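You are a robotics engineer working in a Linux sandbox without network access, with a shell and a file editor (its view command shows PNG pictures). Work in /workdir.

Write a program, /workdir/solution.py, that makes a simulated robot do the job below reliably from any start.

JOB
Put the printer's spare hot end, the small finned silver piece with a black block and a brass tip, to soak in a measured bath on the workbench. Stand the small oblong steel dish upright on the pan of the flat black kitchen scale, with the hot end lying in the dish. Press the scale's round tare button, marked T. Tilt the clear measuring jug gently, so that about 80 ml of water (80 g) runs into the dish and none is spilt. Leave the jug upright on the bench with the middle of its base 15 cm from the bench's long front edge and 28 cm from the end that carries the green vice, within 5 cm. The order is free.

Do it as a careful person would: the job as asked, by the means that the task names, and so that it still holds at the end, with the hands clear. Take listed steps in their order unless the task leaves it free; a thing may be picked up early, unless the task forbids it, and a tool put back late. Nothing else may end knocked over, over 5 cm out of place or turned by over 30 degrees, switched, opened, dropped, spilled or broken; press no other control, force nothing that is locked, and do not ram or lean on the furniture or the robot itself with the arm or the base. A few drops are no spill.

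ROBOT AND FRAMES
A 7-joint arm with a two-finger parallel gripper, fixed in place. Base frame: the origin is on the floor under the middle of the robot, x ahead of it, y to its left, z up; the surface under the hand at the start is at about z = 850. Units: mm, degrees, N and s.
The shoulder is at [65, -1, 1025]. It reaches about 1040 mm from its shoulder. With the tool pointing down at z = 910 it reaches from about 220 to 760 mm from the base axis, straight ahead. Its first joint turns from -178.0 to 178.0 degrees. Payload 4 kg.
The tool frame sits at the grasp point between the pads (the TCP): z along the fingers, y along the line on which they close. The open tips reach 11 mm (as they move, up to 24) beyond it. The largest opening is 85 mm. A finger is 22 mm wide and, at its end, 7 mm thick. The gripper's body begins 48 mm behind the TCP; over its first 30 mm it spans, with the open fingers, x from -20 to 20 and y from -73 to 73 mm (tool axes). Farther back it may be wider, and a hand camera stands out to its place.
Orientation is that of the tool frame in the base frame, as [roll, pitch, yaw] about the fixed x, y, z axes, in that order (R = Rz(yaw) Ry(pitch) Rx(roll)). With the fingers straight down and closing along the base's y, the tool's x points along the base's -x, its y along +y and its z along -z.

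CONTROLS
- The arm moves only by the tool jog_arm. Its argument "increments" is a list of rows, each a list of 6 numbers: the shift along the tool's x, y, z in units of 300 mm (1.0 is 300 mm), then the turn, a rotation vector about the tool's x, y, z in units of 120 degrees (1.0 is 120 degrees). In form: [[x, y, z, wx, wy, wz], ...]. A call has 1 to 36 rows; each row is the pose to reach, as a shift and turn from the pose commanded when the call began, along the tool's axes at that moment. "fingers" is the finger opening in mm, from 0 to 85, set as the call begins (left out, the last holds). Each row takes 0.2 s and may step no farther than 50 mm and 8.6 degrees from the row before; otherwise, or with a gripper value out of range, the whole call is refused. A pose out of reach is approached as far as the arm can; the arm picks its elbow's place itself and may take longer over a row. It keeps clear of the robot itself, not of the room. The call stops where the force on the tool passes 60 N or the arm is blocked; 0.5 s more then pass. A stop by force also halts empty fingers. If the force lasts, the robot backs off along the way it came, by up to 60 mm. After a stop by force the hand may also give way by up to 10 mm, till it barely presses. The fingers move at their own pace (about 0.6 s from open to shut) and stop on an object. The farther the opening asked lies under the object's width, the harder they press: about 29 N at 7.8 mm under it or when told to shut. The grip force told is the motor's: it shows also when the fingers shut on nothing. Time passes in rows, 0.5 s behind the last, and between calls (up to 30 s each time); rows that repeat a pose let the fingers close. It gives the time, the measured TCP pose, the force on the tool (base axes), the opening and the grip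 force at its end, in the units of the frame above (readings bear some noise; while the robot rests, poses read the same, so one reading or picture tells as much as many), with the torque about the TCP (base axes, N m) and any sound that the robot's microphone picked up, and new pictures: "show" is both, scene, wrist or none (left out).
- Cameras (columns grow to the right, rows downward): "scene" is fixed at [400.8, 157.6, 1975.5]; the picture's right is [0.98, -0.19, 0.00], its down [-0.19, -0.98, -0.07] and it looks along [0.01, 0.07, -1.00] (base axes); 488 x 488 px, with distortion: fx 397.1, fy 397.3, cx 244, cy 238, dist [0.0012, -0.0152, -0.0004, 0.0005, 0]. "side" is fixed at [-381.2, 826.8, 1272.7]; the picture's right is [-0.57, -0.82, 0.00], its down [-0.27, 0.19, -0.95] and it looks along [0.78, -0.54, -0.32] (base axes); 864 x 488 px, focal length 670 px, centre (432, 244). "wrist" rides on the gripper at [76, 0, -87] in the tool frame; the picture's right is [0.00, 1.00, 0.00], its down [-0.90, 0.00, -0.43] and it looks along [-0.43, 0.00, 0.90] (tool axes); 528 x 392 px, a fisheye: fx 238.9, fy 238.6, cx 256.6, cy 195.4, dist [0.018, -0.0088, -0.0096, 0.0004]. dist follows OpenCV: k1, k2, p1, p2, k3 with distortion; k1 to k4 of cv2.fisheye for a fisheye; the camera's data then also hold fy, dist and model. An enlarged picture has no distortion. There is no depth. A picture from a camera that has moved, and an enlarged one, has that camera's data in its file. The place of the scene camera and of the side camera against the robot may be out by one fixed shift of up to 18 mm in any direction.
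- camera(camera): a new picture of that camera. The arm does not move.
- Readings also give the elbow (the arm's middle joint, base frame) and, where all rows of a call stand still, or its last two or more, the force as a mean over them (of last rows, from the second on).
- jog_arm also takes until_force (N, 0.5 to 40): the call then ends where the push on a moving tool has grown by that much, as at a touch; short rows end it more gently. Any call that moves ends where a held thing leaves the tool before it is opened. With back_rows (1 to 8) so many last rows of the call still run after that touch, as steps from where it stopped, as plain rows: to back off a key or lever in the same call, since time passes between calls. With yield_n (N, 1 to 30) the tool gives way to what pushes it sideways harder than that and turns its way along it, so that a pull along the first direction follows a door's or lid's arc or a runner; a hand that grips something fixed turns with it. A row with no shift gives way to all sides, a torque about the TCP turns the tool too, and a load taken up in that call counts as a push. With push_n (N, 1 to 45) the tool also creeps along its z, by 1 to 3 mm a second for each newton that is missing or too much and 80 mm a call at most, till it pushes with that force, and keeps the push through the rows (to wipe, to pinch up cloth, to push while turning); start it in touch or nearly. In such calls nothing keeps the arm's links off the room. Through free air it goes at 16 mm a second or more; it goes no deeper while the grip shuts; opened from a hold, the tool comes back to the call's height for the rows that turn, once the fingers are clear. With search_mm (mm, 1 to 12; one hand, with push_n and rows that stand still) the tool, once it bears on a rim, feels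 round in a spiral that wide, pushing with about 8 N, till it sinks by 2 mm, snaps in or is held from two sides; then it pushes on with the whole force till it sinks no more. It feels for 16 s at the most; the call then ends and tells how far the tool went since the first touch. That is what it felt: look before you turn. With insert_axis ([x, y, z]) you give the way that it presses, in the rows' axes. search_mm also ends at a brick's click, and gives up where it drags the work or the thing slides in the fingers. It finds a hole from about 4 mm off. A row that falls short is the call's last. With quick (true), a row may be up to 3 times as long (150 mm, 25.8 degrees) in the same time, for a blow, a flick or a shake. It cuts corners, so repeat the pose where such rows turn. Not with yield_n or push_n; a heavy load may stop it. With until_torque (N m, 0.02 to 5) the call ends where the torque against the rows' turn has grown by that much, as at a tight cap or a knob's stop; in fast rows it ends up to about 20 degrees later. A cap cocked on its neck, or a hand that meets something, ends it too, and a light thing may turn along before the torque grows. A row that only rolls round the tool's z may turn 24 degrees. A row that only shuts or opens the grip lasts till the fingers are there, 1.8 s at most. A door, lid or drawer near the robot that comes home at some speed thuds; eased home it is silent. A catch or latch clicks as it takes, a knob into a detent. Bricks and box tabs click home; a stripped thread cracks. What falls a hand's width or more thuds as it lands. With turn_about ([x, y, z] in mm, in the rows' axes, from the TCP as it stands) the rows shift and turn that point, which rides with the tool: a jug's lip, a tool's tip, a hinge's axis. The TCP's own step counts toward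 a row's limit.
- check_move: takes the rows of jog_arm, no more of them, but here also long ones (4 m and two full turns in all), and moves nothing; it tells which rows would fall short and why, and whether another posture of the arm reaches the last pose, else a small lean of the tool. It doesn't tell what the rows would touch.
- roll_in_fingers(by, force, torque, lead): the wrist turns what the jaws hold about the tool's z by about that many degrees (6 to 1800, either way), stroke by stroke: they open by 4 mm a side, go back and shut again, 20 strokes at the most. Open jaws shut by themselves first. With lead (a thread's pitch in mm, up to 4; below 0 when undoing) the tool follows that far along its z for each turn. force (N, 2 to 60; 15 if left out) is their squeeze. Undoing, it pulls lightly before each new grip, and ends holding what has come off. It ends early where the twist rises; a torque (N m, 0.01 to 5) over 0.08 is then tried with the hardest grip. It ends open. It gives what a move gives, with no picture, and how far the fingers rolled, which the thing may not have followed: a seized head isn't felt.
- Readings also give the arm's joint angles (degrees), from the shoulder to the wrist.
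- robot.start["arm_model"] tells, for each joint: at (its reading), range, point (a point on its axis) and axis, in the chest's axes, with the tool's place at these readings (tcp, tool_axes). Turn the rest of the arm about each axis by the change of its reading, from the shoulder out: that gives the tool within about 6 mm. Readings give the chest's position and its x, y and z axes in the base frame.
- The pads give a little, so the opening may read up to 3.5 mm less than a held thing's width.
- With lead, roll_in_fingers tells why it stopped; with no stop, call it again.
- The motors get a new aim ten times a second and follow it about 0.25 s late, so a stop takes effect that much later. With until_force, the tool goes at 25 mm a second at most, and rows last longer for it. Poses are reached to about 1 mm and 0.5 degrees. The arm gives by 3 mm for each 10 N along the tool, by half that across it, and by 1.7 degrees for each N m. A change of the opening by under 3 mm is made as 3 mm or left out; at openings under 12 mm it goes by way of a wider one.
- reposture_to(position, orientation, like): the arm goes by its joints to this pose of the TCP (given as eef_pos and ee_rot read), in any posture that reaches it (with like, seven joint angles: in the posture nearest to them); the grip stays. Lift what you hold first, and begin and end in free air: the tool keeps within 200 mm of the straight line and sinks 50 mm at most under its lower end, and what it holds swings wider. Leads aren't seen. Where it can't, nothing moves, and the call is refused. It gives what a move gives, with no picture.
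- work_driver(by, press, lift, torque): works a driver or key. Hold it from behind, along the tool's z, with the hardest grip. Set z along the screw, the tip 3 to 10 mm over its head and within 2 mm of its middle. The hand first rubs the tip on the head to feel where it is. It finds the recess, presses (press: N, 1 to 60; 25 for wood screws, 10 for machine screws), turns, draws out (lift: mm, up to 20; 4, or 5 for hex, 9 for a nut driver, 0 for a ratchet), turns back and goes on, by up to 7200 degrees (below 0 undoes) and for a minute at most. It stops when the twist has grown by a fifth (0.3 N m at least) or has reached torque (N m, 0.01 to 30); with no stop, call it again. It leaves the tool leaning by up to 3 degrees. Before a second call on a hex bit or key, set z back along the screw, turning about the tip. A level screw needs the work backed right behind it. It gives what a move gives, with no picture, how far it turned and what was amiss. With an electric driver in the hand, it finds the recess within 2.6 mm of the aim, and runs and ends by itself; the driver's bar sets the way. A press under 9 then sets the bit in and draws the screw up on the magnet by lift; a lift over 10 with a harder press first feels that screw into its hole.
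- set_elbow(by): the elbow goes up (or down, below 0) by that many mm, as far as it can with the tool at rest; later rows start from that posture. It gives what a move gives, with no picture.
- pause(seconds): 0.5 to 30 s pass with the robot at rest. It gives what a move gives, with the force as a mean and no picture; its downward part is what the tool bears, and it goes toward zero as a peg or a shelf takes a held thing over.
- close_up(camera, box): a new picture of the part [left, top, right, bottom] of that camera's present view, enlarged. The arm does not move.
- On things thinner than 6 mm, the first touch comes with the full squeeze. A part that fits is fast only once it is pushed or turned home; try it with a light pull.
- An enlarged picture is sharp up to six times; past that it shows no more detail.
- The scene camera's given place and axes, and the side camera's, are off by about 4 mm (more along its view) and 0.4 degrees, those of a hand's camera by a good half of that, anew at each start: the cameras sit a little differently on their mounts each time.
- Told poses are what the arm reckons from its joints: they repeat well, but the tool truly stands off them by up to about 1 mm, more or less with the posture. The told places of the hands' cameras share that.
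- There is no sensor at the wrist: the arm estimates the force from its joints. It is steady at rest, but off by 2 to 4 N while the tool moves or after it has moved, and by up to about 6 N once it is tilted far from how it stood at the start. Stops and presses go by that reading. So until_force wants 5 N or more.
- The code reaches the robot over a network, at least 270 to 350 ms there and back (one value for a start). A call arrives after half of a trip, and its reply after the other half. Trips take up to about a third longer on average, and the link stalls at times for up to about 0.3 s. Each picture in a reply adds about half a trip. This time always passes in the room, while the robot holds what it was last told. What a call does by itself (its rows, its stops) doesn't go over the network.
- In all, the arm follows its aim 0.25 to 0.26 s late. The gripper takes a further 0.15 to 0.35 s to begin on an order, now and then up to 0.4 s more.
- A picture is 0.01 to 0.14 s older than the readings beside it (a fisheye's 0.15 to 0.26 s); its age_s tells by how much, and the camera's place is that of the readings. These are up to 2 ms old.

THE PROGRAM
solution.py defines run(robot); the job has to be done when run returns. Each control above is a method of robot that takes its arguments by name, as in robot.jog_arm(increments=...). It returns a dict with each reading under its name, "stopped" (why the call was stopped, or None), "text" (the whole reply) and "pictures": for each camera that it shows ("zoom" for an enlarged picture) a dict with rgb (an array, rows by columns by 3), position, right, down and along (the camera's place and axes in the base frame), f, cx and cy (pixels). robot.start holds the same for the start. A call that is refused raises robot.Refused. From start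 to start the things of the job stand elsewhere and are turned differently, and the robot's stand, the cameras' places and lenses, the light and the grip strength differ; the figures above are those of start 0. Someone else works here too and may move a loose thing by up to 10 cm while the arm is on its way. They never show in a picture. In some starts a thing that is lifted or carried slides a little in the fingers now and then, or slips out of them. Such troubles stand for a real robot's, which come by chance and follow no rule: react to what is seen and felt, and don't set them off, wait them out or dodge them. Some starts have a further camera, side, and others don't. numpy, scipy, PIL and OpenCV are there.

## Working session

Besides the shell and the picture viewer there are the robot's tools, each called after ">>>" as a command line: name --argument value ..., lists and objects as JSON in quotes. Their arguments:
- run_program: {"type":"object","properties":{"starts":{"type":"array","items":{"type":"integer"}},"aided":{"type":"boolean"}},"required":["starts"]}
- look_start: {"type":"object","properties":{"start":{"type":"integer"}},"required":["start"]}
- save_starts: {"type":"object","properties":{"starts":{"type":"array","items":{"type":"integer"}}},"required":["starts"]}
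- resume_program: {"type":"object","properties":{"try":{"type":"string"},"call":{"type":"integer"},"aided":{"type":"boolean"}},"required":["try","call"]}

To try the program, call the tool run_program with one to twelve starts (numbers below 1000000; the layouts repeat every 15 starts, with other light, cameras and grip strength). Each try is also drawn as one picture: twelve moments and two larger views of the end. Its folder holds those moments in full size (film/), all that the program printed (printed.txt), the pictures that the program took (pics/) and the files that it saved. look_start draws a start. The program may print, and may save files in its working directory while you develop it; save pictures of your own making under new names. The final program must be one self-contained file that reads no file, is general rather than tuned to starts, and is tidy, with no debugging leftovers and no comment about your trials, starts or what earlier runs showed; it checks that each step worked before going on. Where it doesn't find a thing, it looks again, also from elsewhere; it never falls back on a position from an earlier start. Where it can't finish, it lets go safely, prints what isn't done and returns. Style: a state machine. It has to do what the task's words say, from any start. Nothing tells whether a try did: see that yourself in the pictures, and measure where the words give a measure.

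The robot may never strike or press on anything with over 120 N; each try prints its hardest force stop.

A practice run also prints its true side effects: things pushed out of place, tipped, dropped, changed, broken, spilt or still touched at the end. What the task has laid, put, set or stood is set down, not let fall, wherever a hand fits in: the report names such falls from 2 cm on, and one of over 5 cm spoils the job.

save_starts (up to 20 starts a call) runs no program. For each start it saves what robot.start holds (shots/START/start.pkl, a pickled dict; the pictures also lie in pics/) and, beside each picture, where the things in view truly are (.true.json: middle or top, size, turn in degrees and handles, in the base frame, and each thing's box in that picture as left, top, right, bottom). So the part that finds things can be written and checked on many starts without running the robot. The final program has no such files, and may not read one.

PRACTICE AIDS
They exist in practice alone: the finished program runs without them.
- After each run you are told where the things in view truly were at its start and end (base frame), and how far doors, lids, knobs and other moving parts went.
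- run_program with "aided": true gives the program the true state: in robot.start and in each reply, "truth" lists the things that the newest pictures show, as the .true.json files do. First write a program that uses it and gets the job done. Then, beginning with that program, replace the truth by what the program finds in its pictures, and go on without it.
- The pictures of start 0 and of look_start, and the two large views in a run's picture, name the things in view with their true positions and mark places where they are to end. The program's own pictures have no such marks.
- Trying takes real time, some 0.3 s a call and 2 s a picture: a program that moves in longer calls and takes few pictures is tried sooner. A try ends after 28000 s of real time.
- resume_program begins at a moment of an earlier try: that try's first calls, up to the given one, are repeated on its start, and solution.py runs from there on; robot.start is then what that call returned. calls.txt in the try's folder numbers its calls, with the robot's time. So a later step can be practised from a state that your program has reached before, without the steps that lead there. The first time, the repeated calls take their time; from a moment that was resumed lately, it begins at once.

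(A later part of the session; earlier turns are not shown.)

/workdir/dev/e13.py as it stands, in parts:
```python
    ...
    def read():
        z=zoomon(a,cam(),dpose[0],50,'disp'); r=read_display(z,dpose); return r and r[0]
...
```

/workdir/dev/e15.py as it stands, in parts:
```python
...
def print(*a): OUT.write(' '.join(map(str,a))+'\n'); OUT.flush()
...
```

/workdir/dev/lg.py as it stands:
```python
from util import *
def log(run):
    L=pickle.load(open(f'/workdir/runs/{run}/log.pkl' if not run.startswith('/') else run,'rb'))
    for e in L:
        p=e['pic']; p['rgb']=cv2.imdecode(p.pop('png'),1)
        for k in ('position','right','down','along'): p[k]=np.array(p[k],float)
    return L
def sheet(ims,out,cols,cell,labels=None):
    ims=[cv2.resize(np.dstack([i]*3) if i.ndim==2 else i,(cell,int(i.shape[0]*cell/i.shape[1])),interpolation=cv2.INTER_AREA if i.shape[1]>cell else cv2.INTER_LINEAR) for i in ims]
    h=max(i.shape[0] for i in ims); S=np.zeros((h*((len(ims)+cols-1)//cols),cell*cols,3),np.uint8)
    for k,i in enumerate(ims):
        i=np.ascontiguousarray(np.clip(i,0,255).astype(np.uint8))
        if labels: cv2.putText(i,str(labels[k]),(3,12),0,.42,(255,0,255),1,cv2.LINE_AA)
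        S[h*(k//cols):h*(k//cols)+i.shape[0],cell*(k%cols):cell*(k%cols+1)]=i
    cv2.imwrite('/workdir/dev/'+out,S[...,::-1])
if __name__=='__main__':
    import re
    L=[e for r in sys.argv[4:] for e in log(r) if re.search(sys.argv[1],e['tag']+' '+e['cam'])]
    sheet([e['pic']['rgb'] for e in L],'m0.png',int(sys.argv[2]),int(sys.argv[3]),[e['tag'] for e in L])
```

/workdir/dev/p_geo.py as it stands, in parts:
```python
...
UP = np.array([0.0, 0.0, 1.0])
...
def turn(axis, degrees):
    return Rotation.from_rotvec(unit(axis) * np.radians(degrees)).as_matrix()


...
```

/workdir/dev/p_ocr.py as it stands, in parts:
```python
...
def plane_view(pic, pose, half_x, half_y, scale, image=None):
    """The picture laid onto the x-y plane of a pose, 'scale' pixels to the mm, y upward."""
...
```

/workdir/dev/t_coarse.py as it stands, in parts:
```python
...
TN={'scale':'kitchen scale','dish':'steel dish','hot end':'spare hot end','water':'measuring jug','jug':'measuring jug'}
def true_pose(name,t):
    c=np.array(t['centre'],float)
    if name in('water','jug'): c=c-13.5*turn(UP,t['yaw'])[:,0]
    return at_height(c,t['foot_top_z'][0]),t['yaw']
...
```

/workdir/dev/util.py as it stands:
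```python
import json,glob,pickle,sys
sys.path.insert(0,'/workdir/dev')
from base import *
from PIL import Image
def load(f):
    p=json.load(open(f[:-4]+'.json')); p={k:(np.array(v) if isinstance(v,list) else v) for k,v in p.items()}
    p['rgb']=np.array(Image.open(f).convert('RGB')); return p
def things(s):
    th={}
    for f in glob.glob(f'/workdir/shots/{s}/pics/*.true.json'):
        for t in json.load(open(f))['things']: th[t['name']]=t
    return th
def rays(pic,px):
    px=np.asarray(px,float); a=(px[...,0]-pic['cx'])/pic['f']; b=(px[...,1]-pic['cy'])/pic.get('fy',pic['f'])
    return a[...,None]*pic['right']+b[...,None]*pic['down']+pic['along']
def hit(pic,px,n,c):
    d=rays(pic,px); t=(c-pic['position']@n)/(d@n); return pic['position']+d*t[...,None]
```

View /workdir/dev/m0.png

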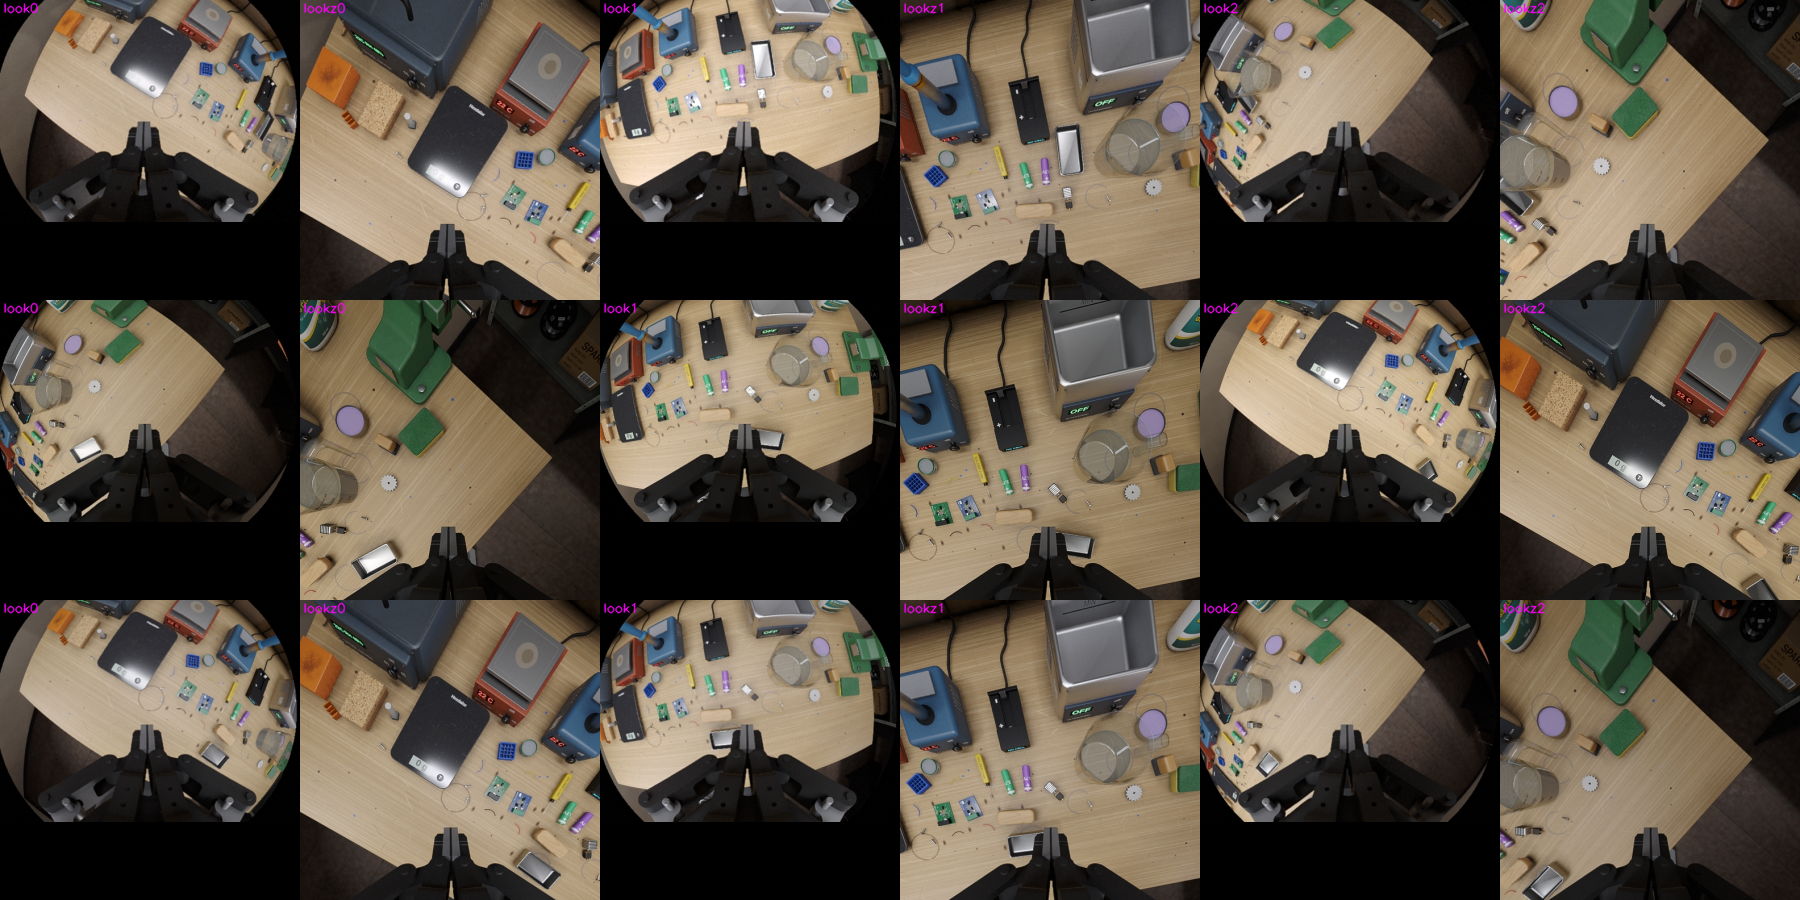

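```bash
cd /workdir/dev; python lg.py 'nearz spare' 6 300 018_start{0,1,2,4,7,8,12,14} 019_start{0,2,4,8,11,12,21,22,24,25,28,33}; cp m0.png m1.png; python lg.py '^pre (hot|dish)' 5 380 019_start{0,4,8,11,12,21,22,25}
```

```text
(no output)
```

View /workdir/dev/m1.png

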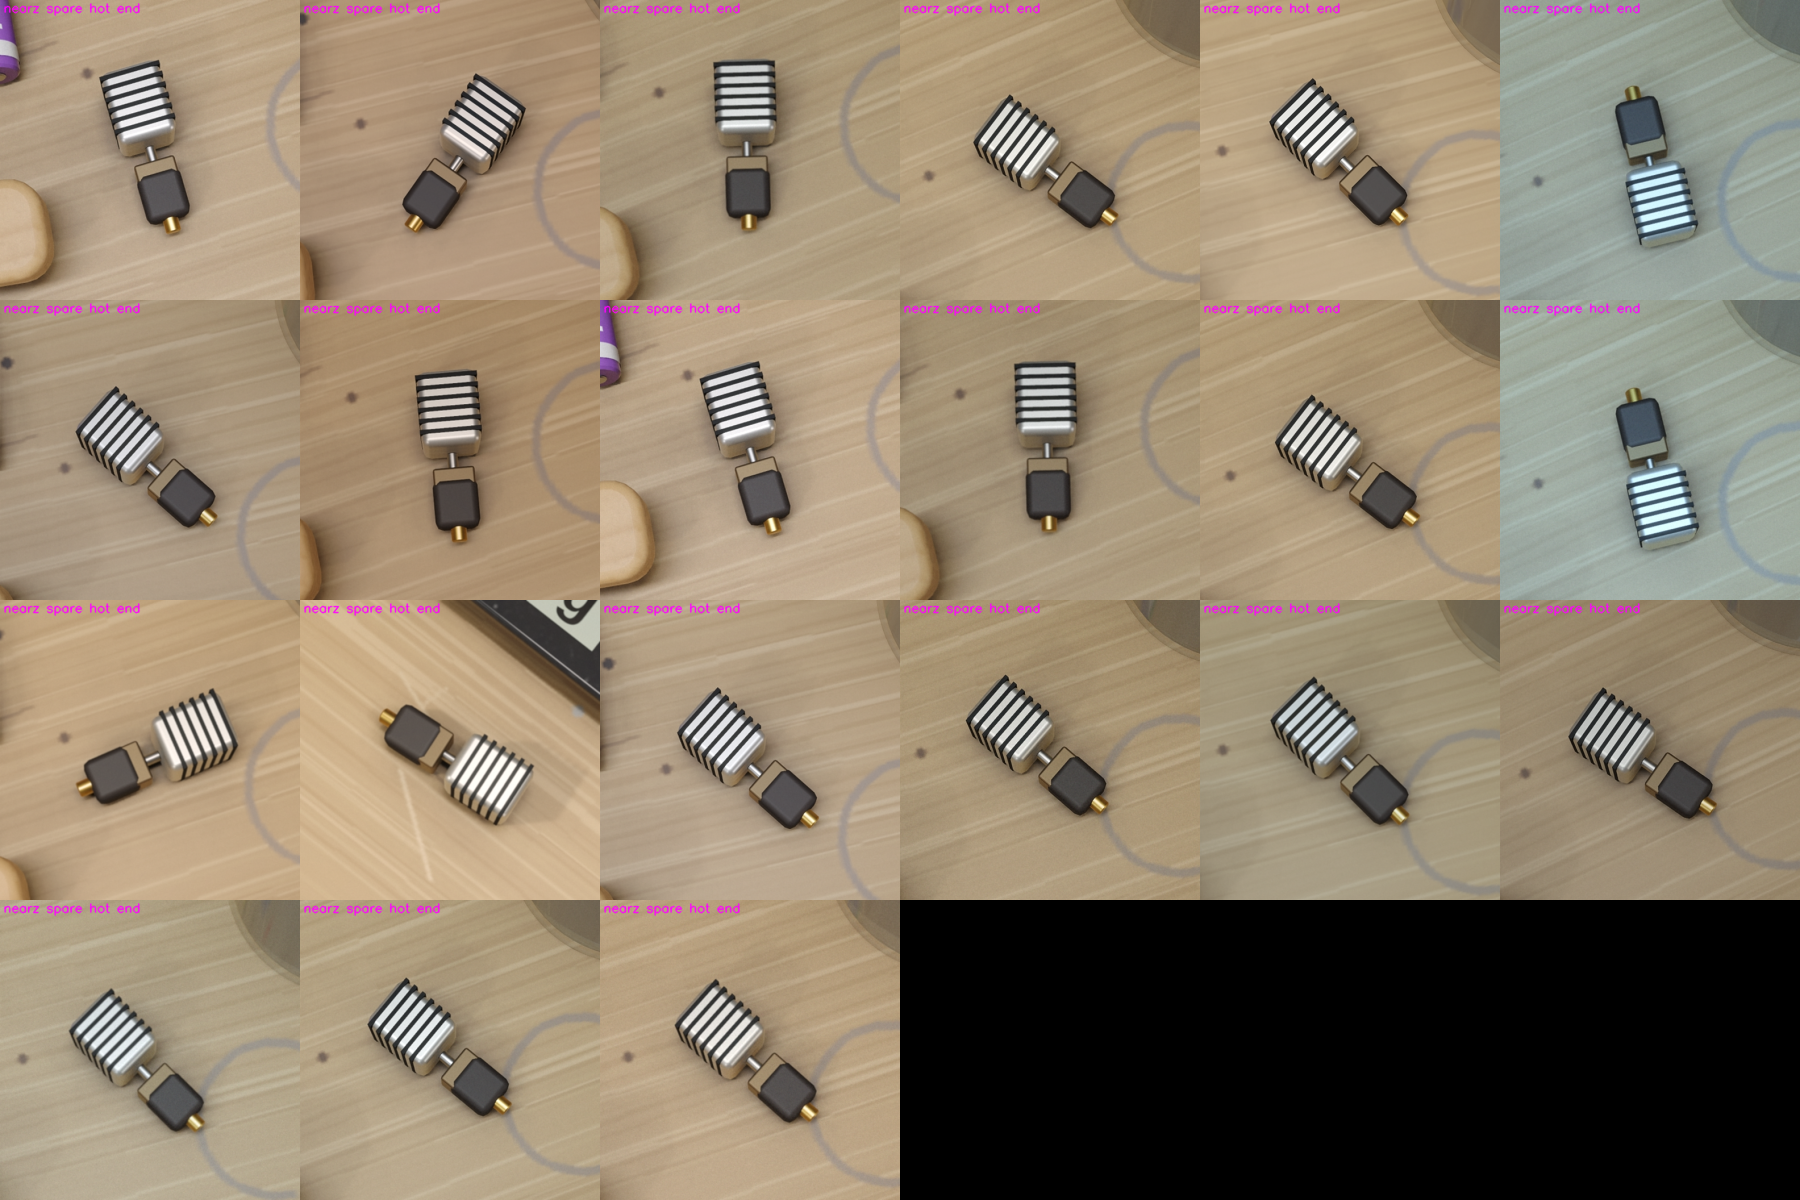

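View /workdir/dev/m0.png

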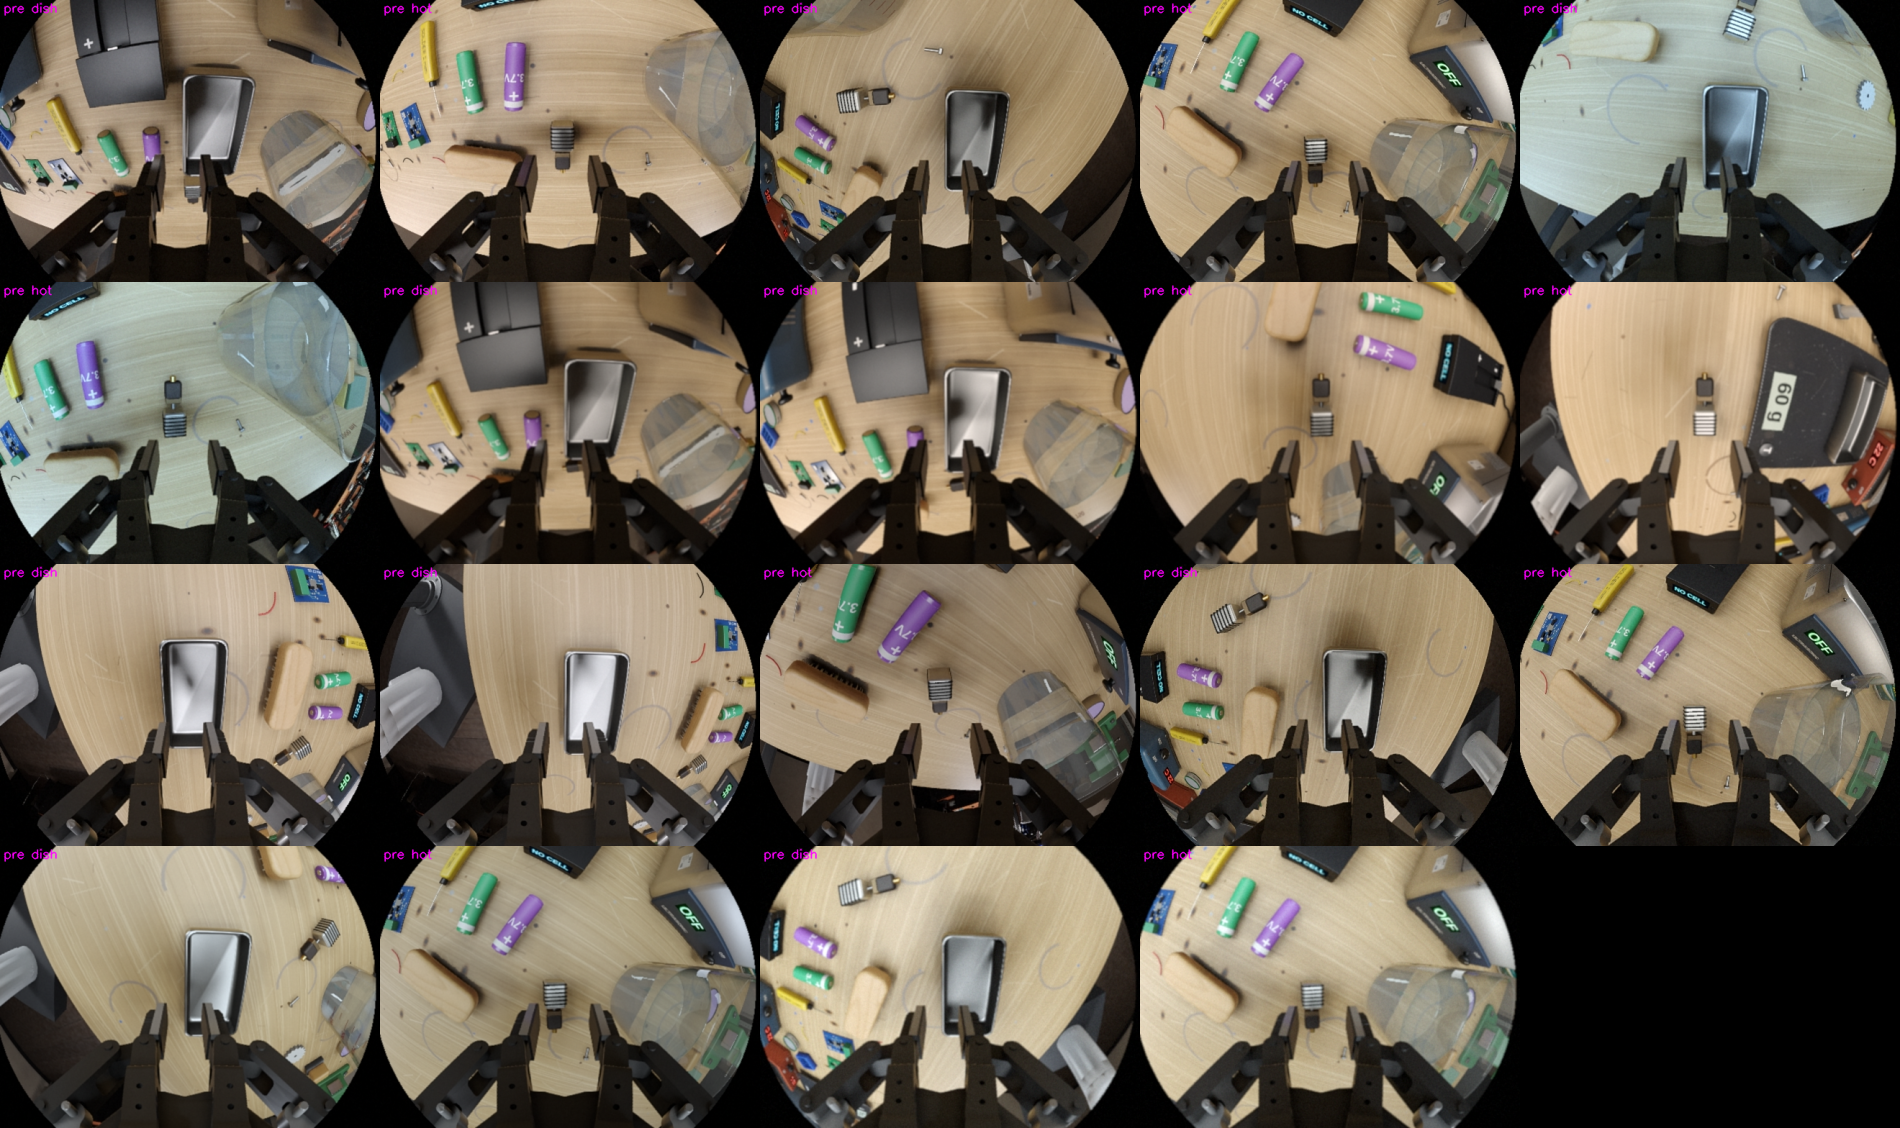

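```bash
cd /workdir/dev; cat > t_mean.py <<'E'
from t_coarse import *
exec(open('p_ocr.py').read())
RUNS=[f'018_start{s}' for s in (0,1,2,4,7,8,12,14)]+[f'019_start{s}' for s in (0,2,4,8,11,12,21,22,24,25,28,33)]
if __name__=='__main__':
  ims=[];lab=[]
  acc={}
  for r in RUNS:
    for e in log(r):
        for name,tag,z,hx,hy,sc in (('hot end','nearz spare',22,40,20,10),('dish','nearz steel',28,80,40,5),('scale','nearz kitch',18,130,130,3),('jug','nearz measu',145,110,110,3.6)):
            if e['tag'].startswith(tag) and TN[name] in e['truth']:
                P,yaw=true_pose(name,e['truth'][TN[name]])
                acc.setdefault(name,[]).append(plane_view(e['pic'],(P+z*UP,turn(UP,yaw)),hx,hy,sc).astype(float))
  for k,v in acc.items():
    print(k,len(v)); ims+= [np.mean(v,0),v[0]]
  g=np.mean(acc['hot end'],0)[170:230].mean((0,2)); 
  from scipy.signal import find_peaks
  print((find_peaks(-g,prominence=15)[0]+.5)/10-40,(find_peaks(g,prominence=15)[0]+.5)/10-40); print(np.round(g[::10]))
  sheet([ims[i] for i in (0,2,4,6,1,3,5,7)],'m0.png',4,480)
E
python t_mean.py
```

```text
scale 8
dish 14
hot end 21
jug 25
[-33.45 -29.15 -25.05 -21.05 -17.05 -13.05  -8.95  -0.25  21.15] [-31.75 -26.65 -22.65 -18.55 -14.55 -10.65  -7.35   4.75]
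[150. 149. 148. 147. 146. 142. 129. 127. 143. 136. 120. 109. 151. 160. 130. 118. 167. 173. 136. 120. 166. 178. 141. 122. 167. 182. 146. 126. 168. 186. 163.
 149. 168. 173. 146. 146. 132. 122. 109. 105.  97. 104.  99. 110. 118. 119. 114.  95.  99.  91.  85.  85.  74.  77.  77.  77.  77.  77.  77.  77.  76.  71.
  73.  73.  79.  87.  94. 104. 111. 120. 129. 137. 142. 145. 150. 153. 155. 156. 156. 157.]
```

View /workdir/dev/m0.png

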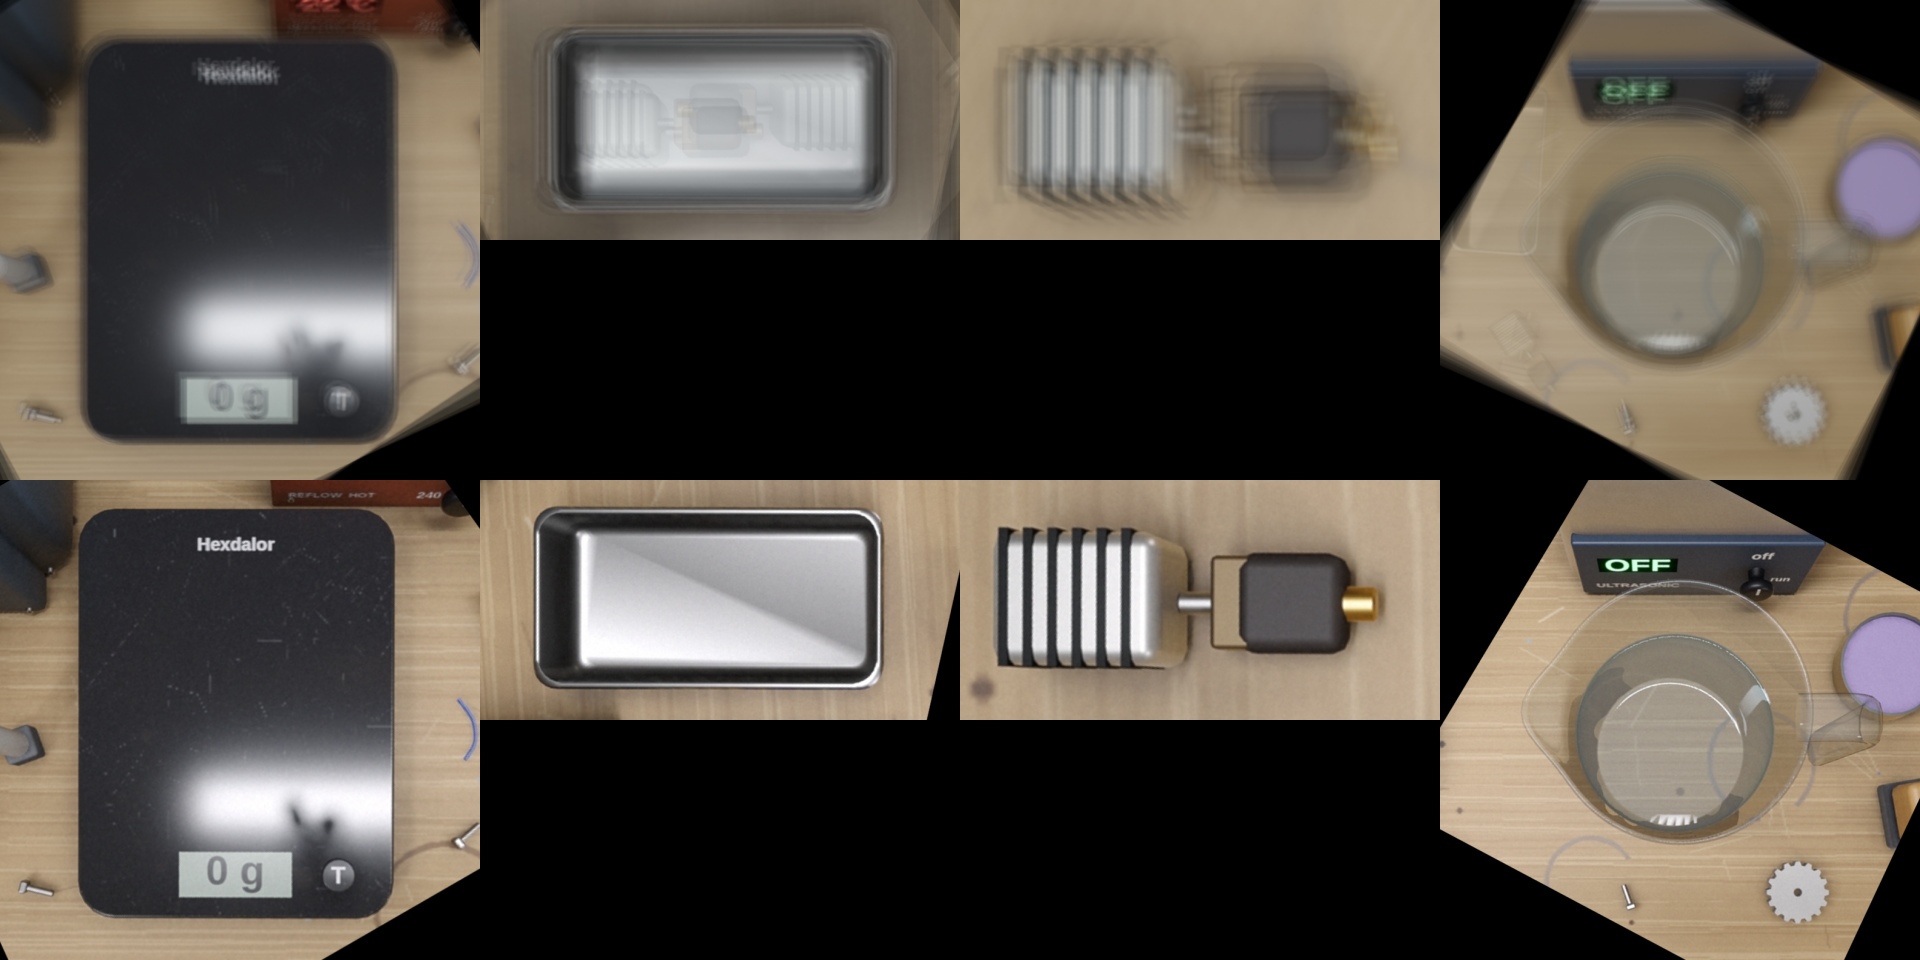

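```bash
cd /workdir/dev; cat > v1.py <<'E'
from lg import *
ims=[];lab=[]
for r in ['019_start0','019_start11','019_start22','019_start12']:
    L=log(r); J=[e for e in L if 'jug' in e['tag'] and not e['tag'].startswith('near')]
    print(r,[e['tag'] for e in L])
    pick=[[e for e in L if e['tag']=='held spare hot end'][-1]]+[e for e in L if e['tag']=='left hot'][-1:]+[e for e in J if e['tag']=='pre jug'][-1:]+[e for e in J if e['tag']=='grip jug'][-1:]+[e for e in J if e['tag']=='tilt jug'][1:2]
    for e in pick: ims.append(e['pic']['rgb']); lab.append(e['tag'])
sheet(ims,'m0.png',5,400,lab)
E
python v1.py | cut -c1-200
```

```text
019_start0 ['start', 'start', 'start', 'look', 'pre', 'pre dish', 'held steel dish', 'held steel dish', 'held steel dish', 'held steel dish', 'held steel dish', 'near spare hot end', 'nearz spare hot 
019_start11 ['start', 'start', 'start', 'look', 'pre', 'pre dish', 'held steel dish', 'lost', 'pre', 'pre dish', 'held steel dish', 'held steel dish', 'held steel dish', 'held steel dish', 'held steel
019_start22 ['start', 'start', 'start', 'look', 'pre', 'pre dish', 'held steel dish', 'held steel dish', 'held steel dish', 'held steel dish', 'held steel dish', 'near spare hot end', 'nearz spare hot
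019_start12 ['start', 'start', 'start', 'look', 'pre', 'pre dish', 'pre', 'pre dish', 'held steel dish', 'held steel dish', 'held steel dish', 'held steel dish', 'held steel dish', 'near spare hot end
```

View /workdir/dev/m0.png

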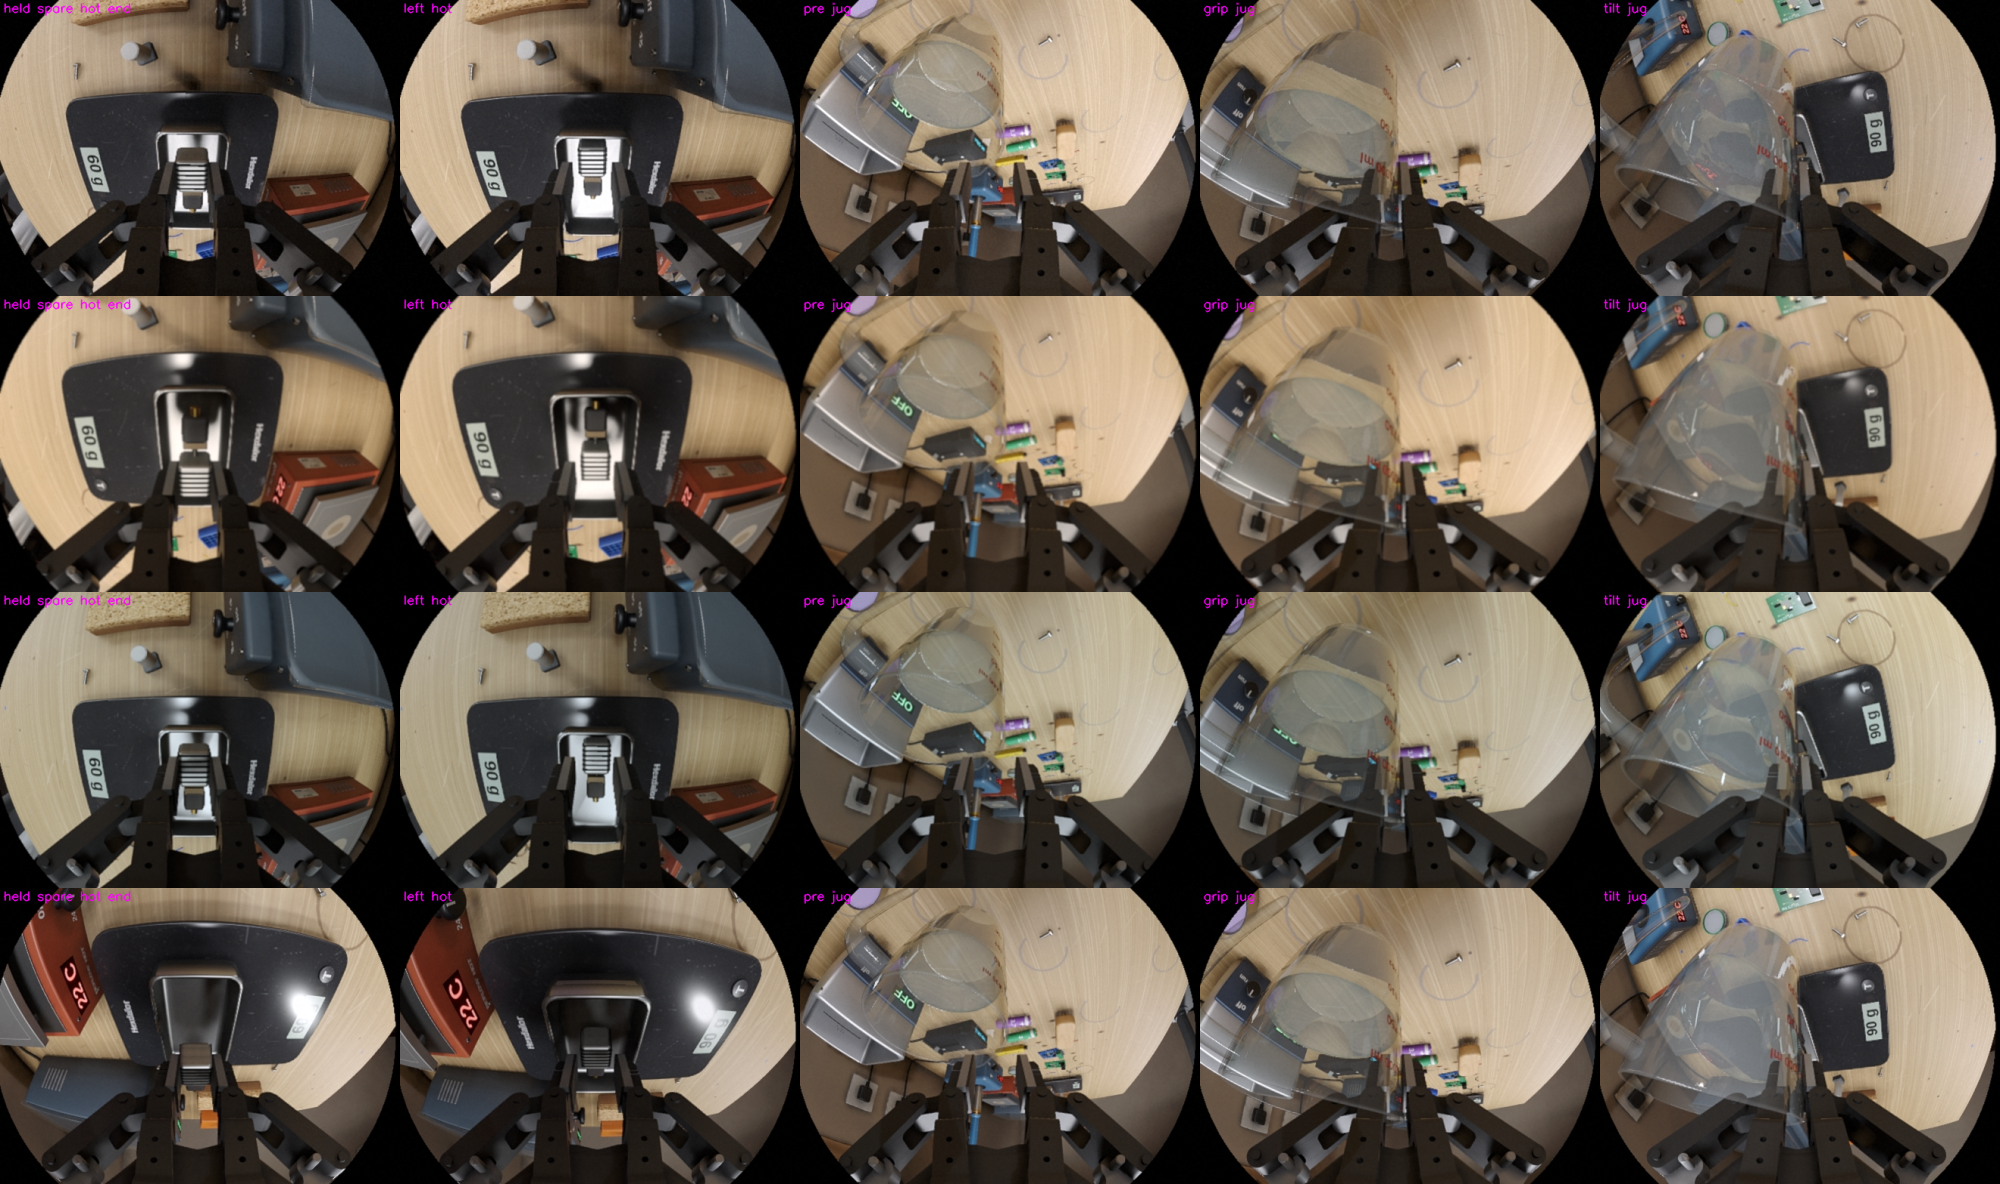

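```bash
cd /workdir/dev; cat > v2.py <<'E'
from t_mean import *
ims=[];lab=[]
for r in ['019_start0','019_start11','019_start22','019_start12']:
    L=log(r); T={}
    for e in L:
        T.update(e['truth']); e['T']=dict(T)
    J=[e for e in L if 'jug' in e['tag'] and not e['tag'].startswith('near')]
    k=[i for i,e in enumerate(J) if e['tag']=='tilt jug'][0]
    pick=[[e for e in L if e['tag']=='held spare hot end'][-1]]+J[k-2:k+2]
    for e in pick:
        P,yaw=true_pose('dish',e['T']['steel dish'])
        im=plane_view(e['pic'],(P+28*UP,turn(UP,-45)),110,90,2).astype(float)
        ims.append(255*(im/255)**.75); lab.append(e['tag'])
sheet(ims,'m0.png',5,400,lab)
E
python v2.py | cut -c1-200
```

```text
(no output)
```

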